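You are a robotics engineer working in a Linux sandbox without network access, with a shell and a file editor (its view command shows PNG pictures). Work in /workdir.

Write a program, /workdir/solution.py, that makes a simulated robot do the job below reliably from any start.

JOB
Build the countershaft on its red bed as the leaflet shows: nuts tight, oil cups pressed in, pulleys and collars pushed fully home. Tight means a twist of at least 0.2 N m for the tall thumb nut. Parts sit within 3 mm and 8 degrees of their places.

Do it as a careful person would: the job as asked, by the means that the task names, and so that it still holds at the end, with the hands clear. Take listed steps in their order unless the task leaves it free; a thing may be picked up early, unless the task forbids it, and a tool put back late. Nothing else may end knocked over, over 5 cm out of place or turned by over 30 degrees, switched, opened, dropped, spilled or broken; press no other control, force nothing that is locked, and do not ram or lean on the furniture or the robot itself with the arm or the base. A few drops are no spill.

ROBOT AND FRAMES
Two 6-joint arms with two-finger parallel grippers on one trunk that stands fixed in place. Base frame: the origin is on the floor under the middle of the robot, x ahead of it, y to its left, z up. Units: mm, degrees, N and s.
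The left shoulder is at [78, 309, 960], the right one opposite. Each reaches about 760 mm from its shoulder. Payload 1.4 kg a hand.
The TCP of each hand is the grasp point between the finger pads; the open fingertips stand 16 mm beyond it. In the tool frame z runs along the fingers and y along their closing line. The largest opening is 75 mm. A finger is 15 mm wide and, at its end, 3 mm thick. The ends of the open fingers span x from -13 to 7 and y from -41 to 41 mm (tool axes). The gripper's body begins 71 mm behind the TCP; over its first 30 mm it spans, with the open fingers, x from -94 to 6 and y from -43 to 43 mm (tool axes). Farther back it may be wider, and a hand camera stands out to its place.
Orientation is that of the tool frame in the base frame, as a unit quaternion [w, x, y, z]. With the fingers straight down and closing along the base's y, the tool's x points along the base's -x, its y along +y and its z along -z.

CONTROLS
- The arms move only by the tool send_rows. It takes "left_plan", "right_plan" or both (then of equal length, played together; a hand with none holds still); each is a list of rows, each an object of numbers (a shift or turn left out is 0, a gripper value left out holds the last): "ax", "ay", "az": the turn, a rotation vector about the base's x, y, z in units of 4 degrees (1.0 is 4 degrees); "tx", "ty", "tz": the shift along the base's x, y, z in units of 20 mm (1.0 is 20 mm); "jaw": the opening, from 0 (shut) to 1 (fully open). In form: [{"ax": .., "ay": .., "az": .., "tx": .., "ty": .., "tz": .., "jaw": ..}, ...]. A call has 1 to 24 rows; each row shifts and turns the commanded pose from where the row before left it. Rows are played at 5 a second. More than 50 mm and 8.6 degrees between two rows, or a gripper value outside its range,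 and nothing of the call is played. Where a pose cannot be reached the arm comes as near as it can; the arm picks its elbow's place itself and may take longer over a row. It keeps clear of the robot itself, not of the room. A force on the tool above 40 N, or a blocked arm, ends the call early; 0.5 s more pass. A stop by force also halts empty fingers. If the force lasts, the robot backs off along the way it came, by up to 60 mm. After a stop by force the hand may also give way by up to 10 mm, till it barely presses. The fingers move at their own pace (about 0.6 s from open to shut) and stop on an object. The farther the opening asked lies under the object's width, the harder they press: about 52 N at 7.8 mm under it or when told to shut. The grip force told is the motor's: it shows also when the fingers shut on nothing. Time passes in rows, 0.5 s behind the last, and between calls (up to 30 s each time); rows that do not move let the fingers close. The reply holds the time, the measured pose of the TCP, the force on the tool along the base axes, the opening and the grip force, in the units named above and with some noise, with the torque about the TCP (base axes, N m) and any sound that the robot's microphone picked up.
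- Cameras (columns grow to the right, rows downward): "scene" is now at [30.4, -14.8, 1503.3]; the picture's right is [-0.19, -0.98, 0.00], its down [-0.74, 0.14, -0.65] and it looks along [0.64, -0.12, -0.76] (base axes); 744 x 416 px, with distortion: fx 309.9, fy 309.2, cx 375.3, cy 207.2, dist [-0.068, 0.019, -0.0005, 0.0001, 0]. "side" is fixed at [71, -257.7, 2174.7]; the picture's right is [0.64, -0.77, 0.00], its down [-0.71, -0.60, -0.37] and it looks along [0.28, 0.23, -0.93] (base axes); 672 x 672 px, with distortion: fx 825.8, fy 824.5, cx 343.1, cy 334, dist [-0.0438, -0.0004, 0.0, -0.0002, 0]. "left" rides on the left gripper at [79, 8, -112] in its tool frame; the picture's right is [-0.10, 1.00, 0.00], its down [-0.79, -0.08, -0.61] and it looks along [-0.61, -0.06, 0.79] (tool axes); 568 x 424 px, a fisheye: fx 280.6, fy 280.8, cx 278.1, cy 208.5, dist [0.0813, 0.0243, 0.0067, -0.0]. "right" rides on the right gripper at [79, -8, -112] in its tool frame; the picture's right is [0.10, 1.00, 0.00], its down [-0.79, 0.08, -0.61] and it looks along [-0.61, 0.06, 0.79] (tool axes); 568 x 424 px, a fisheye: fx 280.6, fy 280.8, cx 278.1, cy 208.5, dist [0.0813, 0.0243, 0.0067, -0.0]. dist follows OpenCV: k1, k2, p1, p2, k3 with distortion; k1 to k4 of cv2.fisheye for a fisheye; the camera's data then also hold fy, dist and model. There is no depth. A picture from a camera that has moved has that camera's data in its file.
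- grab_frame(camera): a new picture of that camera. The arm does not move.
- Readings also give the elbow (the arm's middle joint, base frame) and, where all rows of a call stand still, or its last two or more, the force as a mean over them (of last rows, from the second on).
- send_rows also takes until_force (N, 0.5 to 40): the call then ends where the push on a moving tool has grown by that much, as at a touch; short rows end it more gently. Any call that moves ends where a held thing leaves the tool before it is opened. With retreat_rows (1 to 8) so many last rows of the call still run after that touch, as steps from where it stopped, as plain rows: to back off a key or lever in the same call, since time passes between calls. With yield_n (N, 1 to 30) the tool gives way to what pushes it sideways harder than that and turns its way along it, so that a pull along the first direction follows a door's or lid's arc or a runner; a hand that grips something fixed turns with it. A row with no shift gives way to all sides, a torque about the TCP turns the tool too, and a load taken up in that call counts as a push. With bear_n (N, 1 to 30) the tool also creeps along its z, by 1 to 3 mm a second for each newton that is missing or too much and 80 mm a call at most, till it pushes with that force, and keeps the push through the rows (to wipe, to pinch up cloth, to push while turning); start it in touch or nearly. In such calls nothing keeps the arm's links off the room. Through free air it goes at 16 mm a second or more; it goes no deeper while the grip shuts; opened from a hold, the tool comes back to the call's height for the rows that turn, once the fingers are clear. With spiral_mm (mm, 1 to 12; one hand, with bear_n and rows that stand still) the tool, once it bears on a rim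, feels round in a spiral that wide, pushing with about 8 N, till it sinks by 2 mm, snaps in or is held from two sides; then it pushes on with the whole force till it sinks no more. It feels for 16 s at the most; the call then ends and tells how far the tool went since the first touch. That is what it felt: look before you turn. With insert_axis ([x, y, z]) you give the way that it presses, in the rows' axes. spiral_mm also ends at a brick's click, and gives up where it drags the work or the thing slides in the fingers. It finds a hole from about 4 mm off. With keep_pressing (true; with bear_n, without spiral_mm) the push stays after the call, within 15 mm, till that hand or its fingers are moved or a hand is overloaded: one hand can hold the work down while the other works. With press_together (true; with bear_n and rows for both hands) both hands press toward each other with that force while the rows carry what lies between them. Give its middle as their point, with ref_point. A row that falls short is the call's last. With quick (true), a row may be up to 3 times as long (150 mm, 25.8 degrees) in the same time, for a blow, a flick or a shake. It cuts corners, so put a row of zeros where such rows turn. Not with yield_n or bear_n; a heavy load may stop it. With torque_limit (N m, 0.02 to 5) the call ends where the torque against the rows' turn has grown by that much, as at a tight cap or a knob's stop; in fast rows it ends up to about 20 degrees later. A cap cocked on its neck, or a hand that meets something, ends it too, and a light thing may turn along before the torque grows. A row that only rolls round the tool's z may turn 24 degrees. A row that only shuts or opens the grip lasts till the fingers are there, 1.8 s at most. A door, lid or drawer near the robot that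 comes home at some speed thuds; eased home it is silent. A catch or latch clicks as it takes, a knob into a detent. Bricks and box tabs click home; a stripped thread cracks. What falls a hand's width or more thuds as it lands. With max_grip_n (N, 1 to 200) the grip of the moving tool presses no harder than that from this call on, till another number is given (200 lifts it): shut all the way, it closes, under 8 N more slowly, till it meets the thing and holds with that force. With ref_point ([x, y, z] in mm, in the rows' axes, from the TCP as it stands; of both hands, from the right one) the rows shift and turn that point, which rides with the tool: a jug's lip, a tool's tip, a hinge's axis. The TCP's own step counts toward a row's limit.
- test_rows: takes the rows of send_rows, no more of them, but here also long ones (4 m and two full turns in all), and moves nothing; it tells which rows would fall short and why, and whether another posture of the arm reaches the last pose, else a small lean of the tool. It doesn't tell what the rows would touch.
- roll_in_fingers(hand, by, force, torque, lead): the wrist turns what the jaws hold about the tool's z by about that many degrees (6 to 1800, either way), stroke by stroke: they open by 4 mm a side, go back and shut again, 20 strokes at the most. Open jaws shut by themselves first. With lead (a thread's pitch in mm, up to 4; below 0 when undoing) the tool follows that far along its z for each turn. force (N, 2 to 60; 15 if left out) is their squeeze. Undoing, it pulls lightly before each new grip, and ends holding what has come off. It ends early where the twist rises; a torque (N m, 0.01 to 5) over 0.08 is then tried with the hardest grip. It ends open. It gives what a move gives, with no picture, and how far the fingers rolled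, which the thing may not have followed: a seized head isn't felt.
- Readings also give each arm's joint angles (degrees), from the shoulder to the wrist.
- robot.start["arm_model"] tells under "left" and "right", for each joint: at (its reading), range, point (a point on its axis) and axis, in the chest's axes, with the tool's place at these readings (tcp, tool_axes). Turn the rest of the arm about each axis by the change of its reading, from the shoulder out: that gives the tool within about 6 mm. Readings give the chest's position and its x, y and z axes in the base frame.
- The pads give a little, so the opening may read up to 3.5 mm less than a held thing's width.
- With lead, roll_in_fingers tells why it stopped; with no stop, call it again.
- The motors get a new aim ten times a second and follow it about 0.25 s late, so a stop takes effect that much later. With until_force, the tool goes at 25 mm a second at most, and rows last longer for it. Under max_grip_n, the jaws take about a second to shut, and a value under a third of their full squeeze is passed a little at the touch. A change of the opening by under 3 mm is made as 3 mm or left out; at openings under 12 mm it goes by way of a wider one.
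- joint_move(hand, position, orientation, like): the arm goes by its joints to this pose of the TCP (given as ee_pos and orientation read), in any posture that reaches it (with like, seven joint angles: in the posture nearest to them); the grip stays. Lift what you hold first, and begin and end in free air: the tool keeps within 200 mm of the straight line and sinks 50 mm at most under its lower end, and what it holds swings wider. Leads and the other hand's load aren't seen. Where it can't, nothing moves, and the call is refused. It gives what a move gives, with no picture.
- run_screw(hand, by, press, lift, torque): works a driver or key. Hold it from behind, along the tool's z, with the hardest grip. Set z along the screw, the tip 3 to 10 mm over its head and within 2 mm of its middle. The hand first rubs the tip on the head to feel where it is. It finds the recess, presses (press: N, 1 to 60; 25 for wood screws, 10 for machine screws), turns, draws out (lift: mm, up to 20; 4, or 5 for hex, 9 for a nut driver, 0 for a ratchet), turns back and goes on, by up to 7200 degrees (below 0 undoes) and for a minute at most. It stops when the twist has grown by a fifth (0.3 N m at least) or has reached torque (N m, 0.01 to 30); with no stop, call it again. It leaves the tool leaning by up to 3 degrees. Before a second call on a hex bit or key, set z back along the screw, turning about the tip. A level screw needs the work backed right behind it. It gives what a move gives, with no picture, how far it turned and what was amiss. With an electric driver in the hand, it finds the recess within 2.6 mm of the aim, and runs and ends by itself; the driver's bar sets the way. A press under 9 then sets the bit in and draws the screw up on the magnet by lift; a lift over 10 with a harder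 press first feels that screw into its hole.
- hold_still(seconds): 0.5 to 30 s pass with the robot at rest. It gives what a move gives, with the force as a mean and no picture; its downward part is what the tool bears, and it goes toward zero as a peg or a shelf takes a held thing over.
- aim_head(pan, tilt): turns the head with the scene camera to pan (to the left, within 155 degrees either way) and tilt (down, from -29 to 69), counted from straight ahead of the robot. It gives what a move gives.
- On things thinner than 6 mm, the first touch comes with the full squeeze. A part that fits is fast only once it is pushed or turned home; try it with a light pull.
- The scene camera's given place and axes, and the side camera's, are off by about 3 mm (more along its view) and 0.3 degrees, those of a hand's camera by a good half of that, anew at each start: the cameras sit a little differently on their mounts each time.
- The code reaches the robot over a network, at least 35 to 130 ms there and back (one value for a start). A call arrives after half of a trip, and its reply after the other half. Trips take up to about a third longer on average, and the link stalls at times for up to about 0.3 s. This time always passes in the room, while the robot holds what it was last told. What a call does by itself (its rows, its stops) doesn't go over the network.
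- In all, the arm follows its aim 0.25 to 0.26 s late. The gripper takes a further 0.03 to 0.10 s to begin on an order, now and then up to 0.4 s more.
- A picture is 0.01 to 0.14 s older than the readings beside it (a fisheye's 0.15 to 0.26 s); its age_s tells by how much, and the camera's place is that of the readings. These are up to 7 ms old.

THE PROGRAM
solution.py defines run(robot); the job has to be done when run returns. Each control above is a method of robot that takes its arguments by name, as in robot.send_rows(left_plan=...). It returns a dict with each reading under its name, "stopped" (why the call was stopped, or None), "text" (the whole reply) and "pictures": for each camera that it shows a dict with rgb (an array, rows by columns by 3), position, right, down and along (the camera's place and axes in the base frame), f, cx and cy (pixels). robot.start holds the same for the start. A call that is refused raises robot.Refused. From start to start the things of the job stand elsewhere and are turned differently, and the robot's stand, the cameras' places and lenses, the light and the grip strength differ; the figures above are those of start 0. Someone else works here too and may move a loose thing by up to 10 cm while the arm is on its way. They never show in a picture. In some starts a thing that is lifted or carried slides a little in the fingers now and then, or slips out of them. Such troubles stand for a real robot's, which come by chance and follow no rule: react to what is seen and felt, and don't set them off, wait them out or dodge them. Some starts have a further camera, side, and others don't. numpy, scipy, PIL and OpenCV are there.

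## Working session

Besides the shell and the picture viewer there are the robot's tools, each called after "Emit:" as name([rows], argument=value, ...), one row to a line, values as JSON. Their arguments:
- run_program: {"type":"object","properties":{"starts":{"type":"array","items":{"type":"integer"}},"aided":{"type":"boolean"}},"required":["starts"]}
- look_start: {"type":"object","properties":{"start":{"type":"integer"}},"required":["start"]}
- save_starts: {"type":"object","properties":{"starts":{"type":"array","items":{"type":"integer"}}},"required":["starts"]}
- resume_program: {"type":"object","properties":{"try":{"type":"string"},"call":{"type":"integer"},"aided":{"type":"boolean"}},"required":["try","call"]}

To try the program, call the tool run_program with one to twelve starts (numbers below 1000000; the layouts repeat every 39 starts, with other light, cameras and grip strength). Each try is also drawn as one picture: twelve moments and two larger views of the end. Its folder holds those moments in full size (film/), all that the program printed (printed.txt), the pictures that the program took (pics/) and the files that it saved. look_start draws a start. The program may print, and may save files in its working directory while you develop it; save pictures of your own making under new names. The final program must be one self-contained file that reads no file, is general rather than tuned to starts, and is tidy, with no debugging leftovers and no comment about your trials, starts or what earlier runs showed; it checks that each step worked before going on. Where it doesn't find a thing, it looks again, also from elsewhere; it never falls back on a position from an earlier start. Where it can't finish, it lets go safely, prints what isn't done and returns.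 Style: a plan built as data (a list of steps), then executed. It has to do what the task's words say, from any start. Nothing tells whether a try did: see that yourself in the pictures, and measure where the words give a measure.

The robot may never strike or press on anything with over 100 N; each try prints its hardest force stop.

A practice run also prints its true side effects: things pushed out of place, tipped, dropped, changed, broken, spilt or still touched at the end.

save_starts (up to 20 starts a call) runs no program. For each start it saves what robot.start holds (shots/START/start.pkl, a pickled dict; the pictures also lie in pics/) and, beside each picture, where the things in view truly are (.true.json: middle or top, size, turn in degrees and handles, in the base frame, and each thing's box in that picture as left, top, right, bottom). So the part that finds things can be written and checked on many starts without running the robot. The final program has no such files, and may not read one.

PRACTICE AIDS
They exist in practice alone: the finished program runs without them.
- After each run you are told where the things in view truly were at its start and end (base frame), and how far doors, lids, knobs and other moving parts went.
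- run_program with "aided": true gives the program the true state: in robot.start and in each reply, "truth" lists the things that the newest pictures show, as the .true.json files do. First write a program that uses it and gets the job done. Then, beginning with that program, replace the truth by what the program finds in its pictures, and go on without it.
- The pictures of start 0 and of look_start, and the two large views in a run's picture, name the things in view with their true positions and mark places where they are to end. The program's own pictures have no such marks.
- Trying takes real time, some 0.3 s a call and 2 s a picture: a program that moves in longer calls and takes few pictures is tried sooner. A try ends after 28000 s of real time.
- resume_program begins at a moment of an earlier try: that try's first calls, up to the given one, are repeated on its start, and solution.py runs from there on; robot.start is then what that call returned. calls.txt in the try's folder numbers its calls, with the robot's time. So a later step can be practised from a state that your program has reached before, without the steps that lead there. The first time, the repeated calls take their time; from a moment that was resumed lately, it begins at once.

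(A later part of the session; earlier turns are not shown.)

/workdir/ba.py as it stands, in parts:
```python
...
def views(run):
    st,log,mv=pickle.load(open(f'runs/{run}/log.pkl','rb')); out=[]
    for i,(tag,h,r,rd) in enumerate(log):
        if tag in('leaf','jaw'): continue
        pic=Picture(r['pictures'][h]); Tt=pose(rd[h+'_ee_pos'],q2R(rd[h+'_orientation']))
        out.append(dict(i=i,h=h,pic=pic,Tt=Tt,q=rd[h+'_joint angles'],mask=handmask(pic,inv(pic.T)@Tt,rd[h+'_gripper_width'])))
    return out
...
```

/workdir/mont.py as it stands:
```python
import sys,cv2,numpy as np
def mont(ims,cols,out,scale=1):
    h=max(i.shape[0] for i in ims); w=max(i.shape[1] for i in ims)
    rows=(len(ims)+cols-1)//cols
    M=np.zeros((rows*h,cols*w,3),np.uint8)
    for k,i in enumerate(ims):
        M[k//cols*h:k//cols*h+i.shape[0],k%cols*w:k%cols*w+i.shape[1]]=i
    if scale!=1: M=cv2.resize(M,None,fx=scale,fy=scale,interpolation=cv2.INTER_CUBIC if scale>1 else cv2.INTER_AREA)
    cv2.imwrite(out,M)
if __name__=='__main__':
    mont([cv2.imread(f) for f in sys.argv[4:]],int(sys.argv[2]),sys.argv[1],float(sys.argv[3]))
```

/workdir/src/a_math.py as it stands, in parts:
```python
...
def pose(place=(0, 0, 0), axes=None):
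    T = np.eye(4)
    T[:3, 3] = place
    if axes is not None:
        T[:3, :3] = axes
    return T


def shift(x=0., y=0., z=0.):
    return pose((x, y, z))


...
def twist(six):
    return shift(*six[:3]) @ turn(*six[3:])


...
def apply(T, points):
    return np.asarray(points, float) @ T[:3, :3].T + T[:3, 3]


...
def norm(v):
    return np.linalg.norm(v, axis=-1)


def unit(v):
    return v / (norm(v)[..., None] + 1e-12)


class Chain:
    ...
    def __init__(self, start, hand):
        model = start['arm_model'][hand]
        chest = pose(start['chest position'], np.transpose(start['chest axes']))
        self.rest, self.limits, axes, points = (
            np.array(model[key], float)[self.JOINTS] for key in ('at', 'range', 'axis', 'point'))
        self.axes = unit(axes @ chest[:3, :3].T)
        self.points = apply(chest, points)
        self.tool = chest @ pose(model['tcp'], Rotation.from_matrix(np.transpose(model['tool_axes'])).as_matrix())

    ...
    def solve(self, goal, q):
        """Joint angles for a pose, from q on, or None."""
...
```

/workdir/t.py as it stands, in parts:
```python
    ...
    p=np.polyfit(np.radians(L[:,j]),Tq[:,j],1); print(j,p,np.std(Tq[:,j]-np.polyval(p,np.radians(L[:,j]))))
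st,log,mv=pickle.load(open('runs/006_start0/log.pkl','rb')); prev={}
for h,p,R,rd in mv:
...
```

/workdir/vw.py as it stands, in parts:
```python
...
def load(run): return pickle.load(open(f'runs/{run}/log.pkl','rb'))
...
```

```bash
cd /workdir && cat > src/b_shapes.py <<'E'


# ---------------------------------------------------------------- shapes of the parts

def arc(r, start, end, count, centre=(0, 0)):
    a = np.radians(np.linspace(start, end, count))
    return np.c_[r * np.cos(a), r * np.sin(a)] + centre


def circle(r, centre=(0, 0)):
    return arc(r * 1.0015, 0, 360, 41, centre)[:-1]


class Slab:
    """An outline with holes, drawn out along y or z. Shading counts by `matt` for its edges."""

    def __init__(self, axis, low, high, outline, holes=(), top=None, rims=(True, True), matt=1.):
        self.order = [0, 1, 2] if axis == 'z' else [0, 2, 1]
        self.low, self.high, self.rims, self.matt = low, high, rims, matt
        self.loops, corners, inner = [], [], []
        for k, lower in enumerate([outline, *holes]):
            lower = np.asarray(lower, float)
            upper = lower if top is None or k else top
            after = np.roll(lower, -1, 0)
            if ((lower[:, 0] * after[:, 1] - lower[:, 1] * after[:, 0]).sum() > 0) != (k == 0):
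                lower, upper = lower[::-1], upper[::-1]
            self.loops.append(lower)
            corners.append(np.c_[np.vstack([lower, upper]), np.repeat([low, high], len(lower))][:, self.order])
            mid = (lower + upper) / 2 if high - low > 2.5 else min(lower, upper, key=lambda a: np.ptp(a[:, 0]))
            out = unit(np.roll(mid, -1, 0) - mid)[:, ::-1] * [1, -1]
            both = out + np.roll(out, 1, 0)
            inner.append(mid - .15 * both / np.maximum((both * out).sum(1), .3)[:, None])
        self.corners = np.vstack(corners)
        self.starts = np.vstack(inner)
        self.sides = np.vstack([np.roll(loop, -1, 0) - loop for loop in inner])
        self.box = np.r_[self.starts.min(0), low + .12], np.r_[self.starts.max(0), high - .12]

    def hides(self, eye, points):
        eye = eye[self.order]
        rays = points[:, self.order] - eye
        rays[np.abs(rays) < 1e-9] = 1e-9
        a, b = (self.box[0] - eye) / rays, (self.box[1] - eye) / rays
        enter, leave = np.maximum(np.minimum(a, b), 0), np.minimum(np.maximum(a, b), 1)
        hidden = enter.max(1) < leave.min(1)
        if hidden.any():
            ray, w, side = rays[hidden], self.starts - eye[:2], self.sides
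            cross = ray[:, :1] * side[:, 1] - ray[:, 1:2] * side[:, 0] + 1e-12
            t = (w[:, 0] * side[:, 1] - w[:, 1] * side[:, 0]) / cross
            u = (w[:, 0] * ray[:, 1:2] - w[:, 1] * ray[:, :1]) / cross
            hit = (u >= 0) & (u < 1) & (t > enter[hidden, 2:])
            hidden[hidden] = (hit & (t < leave[hidden, 2:])).any(1) | (hit.sum(1) % 2 == 1)
        return hidden


class Shape:
    """A solid made of slabs, with the edges that a camera would see."""

    def __init__(self, slabs):
        self.slabs = slabs
        self.corners = np.vstack([s.corners for s in slabs])
        self.matt = np.concatenate([np.full(len(s.corners), s.matt) for s in slabs])
        sharp, smooth, first = [], [], 0
        for slab in slabs:
            for k, loop in enumerate(slab.loops):
                n = len(loop)
                here = first + np.arange(n)
                after, before = np.roll(here, -1), np.roll(here, 1)
                along = unit(np.roll(loop, -1, 0) - loop)
                soft = (along * np.roll(along, 1, 0)).sum(1) > .95
                for end, level in enumerate((slab.low, slab.high)):
                    goes_on = k and any(len(s.loops) > 1 and (s.high, s.low)[end] == level for s in slabs)
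                    if slab.rims[end] and not goes_on:
                        sharp += zip(here + end * n, after + end * n)
                sharp += zip(here[~soft], here[~soft] + n)
                if k == 0:
                    smooth += zip(here[soft], here[soft] + n, before[soft], after[soft])
                first += 2 * n
        once = {tuple(np.round((self.corners[a] + self.corners[b]) * 10)): (a, b) for a, b in sharp}
        self.sharp = np.array(list(once.values()))
        self.smooth = np.array(smooth, int).reshape(-1, 4)
        self.centre = (self.corners.min(0) + self.corners.max(0)) / 2
        self.radius = norm(self.corners - self.centre).max()

    def edges(self, eye):
        a, b, before, after = (self.corners[self.smooth[:, k]] for k in range(4))
        across = np.cross(b - a, eye - a)
        grazed = ((before - a) * across).sum(1) * ((after - a) * across).sum(1) > 0
        return np.vstack([self.sharp, self.smooth[grazed, :2]])

    def hides(self, eye, points):
        rays = points - eye
        t = np.clip(rays @ (self.centre - eye) / (rays * rays).sum(1), 0, 1)
        near = norm(eye + t[:, None] * rays - self.centre) < self.radius
        if near.any():
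            near[near] = np.any([slab.hides(eye, points[near]) for slab in self.slabs], 0)
        return near


def block(x0, x1, y0, y1, top):
    return Slab('z', 0, top, [(x0, y0), (x1, y0), (x1, y1), (x0, y1)])


def lathe(axis, profile, bore=None, centre=(0, 0), **looks):
    holes = [circle(bore, centre)] if bore else []
    return [Slab(axis, h0, h1, circle(r0, centre), holes, circle(r1, centre), **looks)
            for (h0, r0), (h1, r1) in zip(profile, profile[1:]) if h1 > h0]


def wheel(half_profile, bore=None, **looks):
    return lathe('y', [(-h, r) for h, r in half_profile[::-1]] + half_profile, bore, **looks)


BENCH, TRAY_TOP = 740., 752.
PEDESTAL, AXIS, STUD, STUD_TOP = 55., 66., 30., 92.
EAR, CAP_TOP, NUT_TOP, CUP_TOP = 12., 26., 29.1, 31.
SHOULDER, SHAFT_END = 73.4, 124.


def bed_slabs():
    side = np.vstack([[(-45.9, 15.5), (45.9, 15.5), (41.25, 65.9)], arc(14.2, 0, -180, 17, (0, 65.9)), [(-41.25, 65.9)]])
    slabs = [block(-54.4, 54.4, -84.7, 84.7, 15.5)]
    for y in (-PEDESTAL, PEDESTAL):
        slabs.append(Slab('y', y - 13.95, y + 13.95, side))
        for x in (-STUD, STUD):
            slabs += lathe('z', [(AXIS, 3.7), (91.2, 3.7)], centre=(x, y), rims=(True, False), matt=.12)
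            slabs += lathe('z', [(91.2, 3), (91.9, 3)], centre=(x, y), rims=(False, True))
    return slabs


def cap_slabs():
    right = [(41, 0), (41, EAR), (20.5, EAR), (13.25, 25.9)]
    side = np.vstack([right, [(-x, z) for x, z in right[::-1]], arc(14.4, 180, 0, 17)])
    holes = [(-STUD, EAR, 4.4), (STUD, EAR, 4.4), (0, 25.9, 3.15)]
    return [Slab('y', -13.95, 13.95, side)] + [
        Slab('z', z - .01, z, circle(r, (x, 0)), rims=(False, True)) for x, z, r in holes]


def shell_slabs(sweep):
    def half(outer, inner):
        return np.vstack([arc(outer, 0, sweep, 19), arc(inner, sweep, 0, 19)])
    return [Slab('y', -17.4, -14.55, half(17.5, 10.2), rims=(True, False)),
            Slab('y', -14.55, 14.55, half(13.9, 10.2), rims=(False, False), matt=.5),
            Slab('y', 14.55, 17.4, half(17.5, 10.2), rims=(False, True))] + [
        Slab('y', y - .005, y + .005, half(17.5, 13.9), rims=(True, False)) for y in (-14.55, 14.55)]


SHAPES = {kind: Shape(slabs) for kind, slabs in {
    'bed': bed_slabs(),
    'cap': cap_slabs(),
    'lower shell': shell_slabs(-180),
    'upper shell': shell_slabs(180),
    'shaft': wheel([(36.35, 12), (36.35, 9.85), (73.3, 9.85), (73.3, 7.85), (123, 7.85)], matt=.15),
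    'nut': lathe('z', [(0, 7.2), (17.1, 7.2), (17.1, 12.3), (NUT_TOP, 12.3)], 4.3),
    'oil cup': lathe('z', [(0, 3), (10, 3), (10, 5.5), (13.2, 5.5), (13.2, 7.9), (28, 7.9), (28, 8.45), (30.6, 8.45)], matt=.3),
    'spacer': wheel([(4.7, 12.95)], 8.1),
    'collar': wheel([(6, 15.2)], 8.2),
    'vee pulley': wheel([(3.15, 19.25), (6.45, 28.75), (9.75, 28.75)], 8.3),
    'flanged pulley': wheel([(12.2, 21.7), (12.2, 26.65), (14.7, 26.65)], 10),
    'tray': [block(-139.65, 139.65, -104.55, 104.55, 11.5)],
    'rest': [block(-29.6, 29.6, -99.55, 99.55, 11.4)] + [
        block(4.6 * a, 15.8 * a, 50.3 * b, 62.9 * b, 26.6) for a in (-1, 1) for b in (-1, 1)],
}.items()}
E
cat > src/c_vision.py <<'E'


# ---------------------------------------------------------------- fitting shapes to pictures

class Thing:
    """Something with a pose. `slack` tells how unsure each of its own shifts and turns is."""

    def __init__(self, kind, T, slack):
        self.kind, self.shape, self.T, self.slack = kind, SHAPES[kind], T, np.array(slack, float)
        self.match, self.seen = 0., 0

    @property
    def place(self):
        return self.T[:3, 3]


class Picture:
    GAMMA = 2.2

    def __init__(self, shot):
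        self.rgb = shot['rgb']
        self.T = pose(shot['position'], np.c_[shot['right'], shot['down'], shot['along']])
        self.focal = np.array([shot['f'], shot.get('fy', shot['f'])])
        self.middle = np.array([shot['cx'], shot['cy']])
        self.dist = np.r_[shot.get('dist', []), np.zeros(5)][:5]
        self.fisheye = shot.get('model') == 'fisheye'
        self.light = cv2.GaussianBlur(128 * (self.rgb.astype(np.float32) / 128) ** self.GAMMA, (0, 0), .6)
        self.free = np.zeros(self.rgb.shape[:2], np.uint8)
        self.free[4:-4, 4:-4] = 1

    def project(self, points):
        k = self.dist
        if self.fisheye:
            r = norm(points[:, :2]) + 1e-9
            angle = np.minimum(np.arctan2(r, points[:, 2]), 1.4)
            flat = points[:, :2] * (angle * np.polyval([k[3], k[2], k[1], k[0], 1], angle ** 2) / r)[:, None]
        else:
            x, y = (points[:, :2] / np.maximum(points[:, 2:], 1)).T
            q = np.minimum(x * x + y * y, 3)
            gain = np.polyval([k[4], k[1], k[0], 1], q)
            flat = np.c_[x * gain + 2 * k[2] * x * y + k[3] * (q + 2 * x * x),
                         y * gain + 2 * k[3] * x * y + k[2] * (q + 2 * y * y)]
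        return flat * self.focal + self.middle

    def shows(self, pixels):
        u, v = np.clip(np.round(pixels), 0, np.array(self.free.shape[::-1]) - 1).astype(int).T
        return self.free[v, u] > 0

    def read(self, pixels, image):
        pixels = pixels.astype(np.float32)
        return cv2.remap(image, pixels[..., 0], pixels[..., 1], cv2.INTER_LINEAR, borderMode=cv2.BORDER_REPLICATE)

    def across(self, points, tangents):
        """Pixels of edge points, the edge's normal there, and pixels along it for a mm of shift."""
        pixels = self.project(points)
        rate = np.stack([self.project(points + .01 * e) - pixels for e in np.eye(3)], 2) / .01
        normals = unit(np.einsum('nij,nj->ni', rate, tangents))[:, ::-1] * [-1, 1]
        return pixels, normals, np.einsum('ni,nij->nj', normals, rate)

    def steps(self, pixels, normals, reach, matt):
        """The strongest steps of colour along each normal: their offsets and strengths."""
        offsets = np.arange(-np.ceil(reach) - 1, np.ceil(reach) + 1.01, .5)
        line = pixels[:, None] + offsets[:, None] * normals[:, None]
        sideways = normals[:, None, ::-1] * [-1, 1]
        profile = sum(self.read(line + s * sideways, self.light) for s in (-1.2, 0, 1.2)) / 3
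        slope, level = profile[:, 2:] - profile[:, :-2], norm(profile).mean(1)[:, None] + 10
        step = np.hypot(norm(np.cross(slope, profile[:, 1:-1])) * 2 / level, norm(slope) * matt[:, None])
        step *= (200 / level) ** (1 - 1 / self.GAMMA)
        a, b, c = step[:, :-2], step[:, 1:-1], step[:, 2:]
        peak = np.where((b > a) & (b >= c), b, 0) ** 2
        at = offsets[2:-2] + .25 * np.clip((a - c) / np.minimum(a - 2 * b + c, -1e-6), -1, 1)
        best = np.argsort(-peak, 1)[:, :4]
        return np.take_along_axis(at, best, 1), np.take_along_axis(peak / (peak + 64), best, 1)

    def outline(self, shape, M, blockers=(), spacing=3.):
        """Points, tangents and mattness on the visible edges of a shape whose pose in the camera is M."""
        edges, corners = shape.edges(inv(M)[:3, 3]), apply(M, shape.corners)
        ends = self.project(corners)[edges]
        lengths = norm(ends[:, 1] - ends[:, 0]) * (corners[edges, 2].max(1) > 5) + 1e-9
        total = np.cumsum(lengths)
        at = np.arange(spacing / 2, total[-1], spacing)
        k = np.searchsorted(total, at)
        a, b = edges[k].T
        tangents = shape.corners[b] - shape.corners[a]
        points = shape.corners[b] - tangents * ((total[k] - at) / lengths[k])[:, None]
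        matt = np.where(np.abs(a - b) > 1, shape.matt[a], np.maximum(shape.matt[a], .5))
        seen = apply(M, points)
        clear = self.shows(self.project(seen)) & (seen[:, 2] > 10)
        for other, N in [(shape, M), *blockers]:
            if clear.any():
                clear[clear] = ~other.hides(inv(N)[:3, 3], apply(inv(N), seen[clear]))
        return points[clear], unit(tangents[clear]), matt[clear]


def snap(rates, offsets, strengths, width, stiffness, drift):
    """The change that draws samples onto nearby steps of colour, against a prior, and how each matches."""
    change = np.zeros(rates.shape[1])
    for _ in range(6):
        miss = offsets - (rates @ change)[:, None]
        pull = strengths * np.exp(-.5 * (miss / width) ** 2)
        weight = pull.sum(1) + .15
        normal = (rates.T * (1 - .15 / weight)) @ rates + np.diag(stiffness)
        change += np.linalg.solve(normal, rates.T @ ((pull * miss).sum(1) / weight) - stiffness * (change + drift))
    return change, pull.max(1)


def leverage(points, rate):
    return np.c_[rate, np.radians(np.cross(points, rate))]


def fit(picture, slack, things, held=(), widths=(3, 2, 1.3, .9, .7), reach=330):
    """Moves the camera's pose and the things till the edges agree. Held things ride with the camera."""
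    things = [t for t in things if norm(apply(t.T, t.shape.centre) - picture.T[:3, 3]) - t.shape.radius < reach]
    things += held
    stiffness = 1 / np.maximum(np.concatenate([slack] + [t.slack for t in things]), 1e-3) ** 2
    drift, match = np.zeros(len(stiffness)), np.zeros(1)
    for stage, width in enumerate(widths):
        poses = [inv(picture.T) @ t.T for t in things]
        if stage % 2 == 0:
            solids = [(t.shape, M) for t, M in zip(things, poses)]
            outlines = [picture.outline(*s, solids[:k] + solids[k + 1:]) for k, s in enumerate(solids)]
            owner = np.repeat(np.arange(len(things)), [len(o[0]) for o in outlines])
            if not len(owner):
                return 0.
            points, tangents, matt = (np.concatenate(part) for part in zip(*outlines))
        M = np.array(poses)[owner]
        seen = np.einsum('nij,nj->ni', M[:, :3, :3], points) + M[:, :3, 3]
        pixels, normals, rate = picture.across(seen, np.einsum('nij,nj->ni', M[:, :3, :3], tangents))
        rates = np.zeros((len(owner), len(things) + 1, 6))
        rates[:, 0] = -leverage(seen, rate) * (owner < len(things) - len(held))[:, None]
        rates[np.arange(len(owner)), owner + 1] = leverage(points, np.einsum('ni,nij->nj', rate, M[:, :3, :3]))
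        change, match = snap(rates.reshape(len(owner), -1), *picture.steps(pixels, normals, 2.5 * width, matt),
                             width, stiffness, drift)
        drift += change
        picture.T = picture.T @ twist(change[:6])
        for k, thing in enumerate(things):
            thing.T = (picture.T @ poses[k] if thing in held else thing.T) @ twist(change[6 * k + 6:6 * k + 12])
            thing.seen = (owner == k).sum()
            thing.match = match[owner == k].sum() / max(thing.seen, 1)
    return match.mean()


def edge_maps(picture, blur):
    """For eight directions, how clearly the colour steps that way."""
    gx, gy = (cv2.Sobel(picture.light, cv2.CV_32F, k, 1 - k) / 8 for k in (1, 0))
    maps = np.array([((gx * np.cos(a) + gy * np.sin(a)) ** 2).sum(2) for a in np.arange(8) * np.pi / 8], np.float32)
    maps = (maps - maps.mean(0)) / (maps.mean(0) + 30) * picture.free
    return np.array([cv2.GaussianBlur(m, (0, 0), blur) for m in maps])


def slide(picture, maps, points, tangents, span, step=2):
    """The shift in the picture that lays the points best on edges, and its score."""
    pixels, normals, _ = picture.across(points, tangents)
    way = np.round(np.arctan2(normals[:, 1], normals[:, 0]) * 8 / np.pi).astype(int) % 8
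    shifts = np.arange(-span, span + 1, step)
    u, v = (np.clip(np.round(pixels[:, k, None]).astype(int) + shifts, 0, maps.shape[2 - k] - 1) for k in (0, 1))
    scores = maps[way[:, None, None], v[:, :, None], u[:, None]].mean(0)
    row, column = np.unravel_index(scores.argmax(), scores.shape)
    return scores.max(), shifts[[column, row]]
E
cat > lib.py <<'E'
import glob,pickle,json,sys
exec(''.join(open(f).read() for f in sorted(glob.glob('/workdir/src/[a-x]_*.py'))))
from mont import mont
np.set_printoptions(precision=2,suppress=True,linewidth=200)
def start(s): return pickle.load(open(f'/workdir/shots/{s}/start.pkl','rb'))
def toolpose(rd,h):
    o=rd[h+'_orientation']; return pose(rd[h+'_ee_pos'],Rotation.from_quat(list(o[1:])+[o[0]]).as_matrix())
E
cat > fing.py <<'E'
from lib import *
st,log,mv=pickle.load(open('runs/006_start0/log.pkl','rb'))
V=[]
for l in log:
    if l[0]=='jaw': V.append((('a',l[1]),Picture(l[2]['pictures'][l[1]]),toolpose(l[3],l[1]),l[3][l[1]+'_gripper_width']))
for s in range(1,40):
    st=start(s)
    for h in HANDS: V.append(((s,h),Picture(st['pictures'][h]),toolpose(st,h),st[h+'_gripper_width']))
keys=list(dict.fromkeys(v[0] for v in V))
Z=np.array([15.5,11,4,-3,-12,-25,-40,-52.])
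X=np.array([[6.5,1.8,-3],[7,3,-8],[7,4.8,-16],[7,7,-22],[7,12,-28],[7,18.5,-38],[7,25,-48],[7,28,-55.]])  # xf, t, xb
tip=np.array([16.5]); off={k:np.zeros(3) for k in keys}
u=np.linspace(0,len(Z)-1,70); B=np.stack([np.interp(u,np.arange(len(Z)),e) for e in np.eye(len(Z))],1); dB=np.gradient(B,axis=0)
def geom(w,X):
    P=[];D=[];JX=[]
    for s in(-1,1):
        for e in(0,1):
            N=np.c_[X[:,0],s*(w/2+X[:,1]),Z] if e==0 else np.c_[X[:,2],np.full(len(Z),s*w/2),Z]
            if e==1 and w<25: continue
            j=np.zeros((len(u),3,len(Z),3))
            if e==0: j[:,0,:,0]=B; j[:,1,:,1]=s*B
            else: j[:,0,:,2]=B
            P.append(B@N);D.append(dB@N);JX.append(j.reshape(len(u),3,-1))
    return np.vstack(P),np.vstack(D),np.vstack(JX)
for it,width in enumerate((4,3,3,2,2,1.5,1,1,.7,.7)):
    Rs=[];O=[];S=[]
    for k,pic,Tt,w in V:
        M=inv(pic.T)@Tt@shift(*off[k]); P,D,JX=geom(w,X)
        uv,n,G=pic.across(apply(M,P),D@M[:3,:3].T); G=G@M[:3,:3]; ok=uv[:,1]<283
        R=np.zeros((len(P),X.size+3*len(keys))); R[:,:X.size]=np.einsum('ni,nij->nj',G,JX); i=X.size+3*keys.index(k); R[:,i:i+3]=G
        o,s=pic.steps(uv,n,2.5*width,np.ones(len(P))); Rs.append(R[ok]);O.append(o[ok]);S.append(s[ok])
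    stiff=np.r_[np.tile([1e4 if it<3 else 30,.5,.5],len(Z)),np.full(3*len(keys),1/1.7**2)]
    c,m=snap(np.vstack(Rs),np.vstack(O),np.vstack(S),width,stiff,np.r_[np.zeros(X.size),np.concatenate([off[k] for k in keys])])
    X=X+c[:X.size].reshape(-1,3)
    for i,k in enumerate(keys): off[k]=off[k]+c[X.size+3*i:][:3]
    print(width,m.mean())
print(np.c_[Z,X])
for h in HANDS:
    a=np.array([off[k] for k in keys if k[1]==h]); print(h,a.mean(0),a.std(0),off[('a',h)])
ims=[]
for k,pic,Tt,w in [V[0],V[3],V[9],V[14],V[15],V[21]]:
    M=inv(pic.T)@Tt@shift(*off[k]); uv=pic.project(apply(M,geom(w,X)[0]))
    im=cv2.resize((255*(pic.rgb[:,:,::-1]/255.)**.6).astype(np.uint8),None,fx=2,fy=2,interpolation=cv2.INTER_CUBIC)
    for a,b in uv: cv2.circle(im,(int((a+.5)*32-8),int((b+.5)*32-8)),10,(255,255,0),-1,cv2.LINE_AA,4)
    ims.append(im[280:620,240:880])
mont(ims,3,'v/a.png')
E
time python3 fing.py
```

```text
4 0.7675802064532546
3 0.7645901593777584
3 0.8078336089603941
2 0.8269563646704212
2 0.8513556811618956
1.5 0.8400434026198014
1 0.8049120680454441
1 0.8254204971234312
0.7 0.784745582590108
0.7 0.7866848350121692
[[ 15.5    6.12  -6.11  -5.95]
 [ 11.     8.37   1.48 -10.28]
 [  4.     6.34   4.45 -16.78]
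 [ -3.     6.73   5.34 -21.7 ]
 [-12.     6.66   6.99 -27.36]
 [-25.     7.36  11.44 -35.4 ]
 [-40.     6.72  18.54 -41.15]
 [-52.     7.79  21.97 -55.  ]]
left [-0.85  1.01  0.54] [1.48 0.91 1.74] [-0.47  2.04  1.66]
right [ 1.01 -0.71 -0.03] [1.72 1.07 3.64] [ 3.1  -0.16 -2.52]
real	0m5.479s
user	0m7.972s
sys	0m0.860s
```

View /workdir/v/a.png

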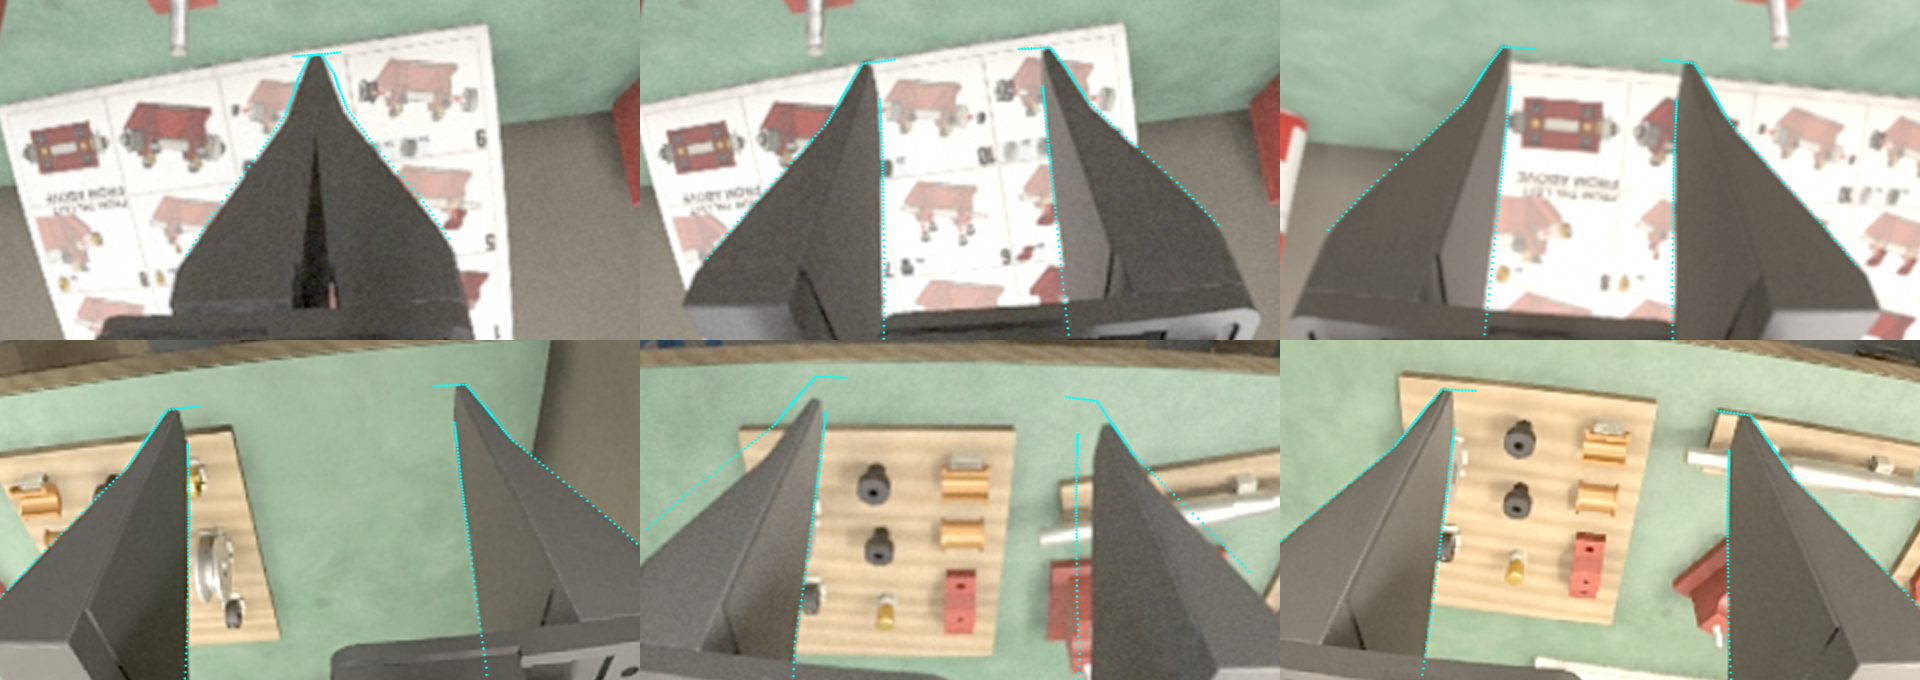

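```bash
cd /workdir && cat > fing.py <<'E'
from lib import *
st,log,mv=pickle.load(open('runs/006_start0/log.pkl','rb'))
V=[]
for l in log:
    if l[0]=='jaw': V.append((('a',l[1]),Picture(l[2]['pictures'][l[1]]),toolpose(l[3],l[1]),l[3][l[1]+'_gripper_width']))
for s in range(1,40):
    st=start(s)
    for h in HANDS: V.append(((s,h),Picture(st['pictures'][h]),toolpose(st,h),st[h+'_gripper_width']))
keys=list(dict.fromkeys(v[0] for v in V))
Z=np.array([15.5,4,-3,-12,-25,-40.])
X=np.array([[6.5,1.5,-6],[6.5,4.2,-16.8],[6.6,5.3,-21.7],[6.7,7,-27.4],[7,11.4,-35.4],[7,18.5,-41]])  # xf, t, xb
off={k:np.zeros(6) for k in keys}; W=np.zeros(6)
u=np.linspace(0,len(Z)-1,50); B=np.stack([np.interp(u,np.arange(len(Z)),e) for e in np.eye(len(Z))],1); dB=np.gradient(B,axis=0)
def geom(w,X):
    P=[];D=[];JX=[]; w=w+W[int(round(w/15))]
    for s in(-1,1):
        for e in(0,1):
            N=np.c_[X[:,0],s*(w/2+X[:,1]),Z] if e==0 else np.c_[X[:,2],np.full(len(Z),s*w/2),Z]
            if e==1 and w<25: continue
            j=np.zeros((len(u),3,len(Z),3))
            if e==0: j[:,0,:,0]=B; j[:,1,:,1]=s*B
            else: j[:,0,:,2]=B
            P.append(B@N);D.append(dB@N);JX.append(j.reshape(len(u),3,-1))
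        P.append(np.array([[6.5,s*(w/2+.7),16.]]*3)); D.append(np.array([[0,1.,0]]*3)); JX.append(np.zeros((3,3,X.size)))
    return np.vstack(P),np.vstack(D),np.vstack(JX)
for k,pic,Tt,w in V:
    if w<70: continue
    M=inv(pic.T)@Tt; P,D,_=geom(w,X); maps=edge_maps(pic,1.2); best=[]
    for dz in(-4,0,4):
        sc,uv=slide(pic,maps,apply(shift(z=dz)@M,P),D@M[:3,:3].T,14,1); best.append((sc,[*(uv*135/281),dz]))
    off[k][:3]=np.array(max(best)[1])@M[:3,:3]
for it,width in enumerate((2,2,2,1.5,1,1,.7,.7,.7,.7)):
    Rs=[];O=[];S=[]
    for k,pic,Tt,w in V:
        M=inv(pic.T)@Tt@twist(off[k]); P,D,JX=geom(w,X)
        uv,n,G=pic.across(apply(M,P),D@M[:3,:3].T); G=G@M[:3,:3]; ok=uv[:,1]<283
        R=np.zeros((len(P),X.size+6*len(keys)+6)); R[:,:X.size]=np.einsum('ni,nij->nj',G,JX); i=X.size+6*keys.index(k); R[:,i:i+6]=leverage(P,G); R[:,-6+int(round(w/15))]=G[:,1]*np.sign(P[:,1])/2
        o,s=pic.steps(uv,n,2.5*width,np.ones(len(P))); Rs.append(R[ok]);O.append(o[ok]);S.append(s[ok])
    stiff=np.r_[np.tile([1e4,.5,.5],len(Z)),np.tile([1/1.7**2]*3+[1/.3**2]*3,len(keys)),[1]*5,1e5]
    c,m=snap(np.vstack(Rs),np.vstack(O),np.vstack(S),width,stiff,np.r_[np.zeros(X.size),np.concatenate([off[k] for k in keys]),W])
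    X=X+c[:X.size].reshape(-1,3); W=W+c[-6:]
    for i,k in enumerate(keys): off[k]=off[k]+c[X.size+6*i:][:6]
    print(width,m.mean())
print(np.c_[Z,X],W)
for h in HANDS:
    a=np.array([off[k] for k in keys if k[1]==h]); print(h,a.mean(0),a.std(0),off[('a',h)])
ims=[]
for k,pic,Tt,w in [V[0],V[3],V[9],V[14],V[15],V[21]]:
    M=inv(pic.T)@Tt@twist(off[k]); uv=pic.project(apply(M,geom(w,X)[0]))
    im=cv2.resize((255*(pic.rgb[:,:,::-1]/255.)**.6).astype(np.uint8),None,fx=2,fy=2,interpolation=cv2.INTER_CUBIC)
    for a,b in uv: cv2.circle(im,(int((a+.5)*32-8),int((b+.5)*32-8)),10,(255,255,0),-1,cv2.LINE_AA,4)
    ims.append(im[280:620,240:880])
mont(ims,3,'v/a.png')
E
time python3 fing.py
```

```text
2 0.94989910291402
2 0.9462082743241857
2 0.9457777356801299
1.5 0.9460188855909318
1 0.9303220671517136
1 0.9305974144179096
0.7 0.9039365016566567
0.7 0.9042788972754748
0.7 0.9044410887987551
0.7 0.9046377152012729
[[ 15.5    6.51   2.63  -6.5 ]
 [  4.     6.51   4.72 -17.07]
 [ -3.     6.6    5.82 -21.74]
 [-12.     6.72   7.46 -27.43]
 [-25.     7.02  12.59 -35.35]
 [-40.     7.01  18.82 -38.56]] [-1.52  0.4   0.12  0.27  0.23  0.  ]
left [-1.32  0.95 -0.35  0.09 -0.03 -0.07] [1.44 0.9  1.61 0.09 0.1  0.08] [-1.03  1.89  1.2  -0.04 -0.09 -0.28]
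right [ 0.56 -0.81 -2.27  0.06 -0.04  0.04] [1.81 1.08 1.94 0.11 0.08 0.1 ] [ 2.48 -0.27 -2.78  0.15 -0.   -0.26]
real	0m11.662s
user	0m16.797s
sys	0m0.879s
```

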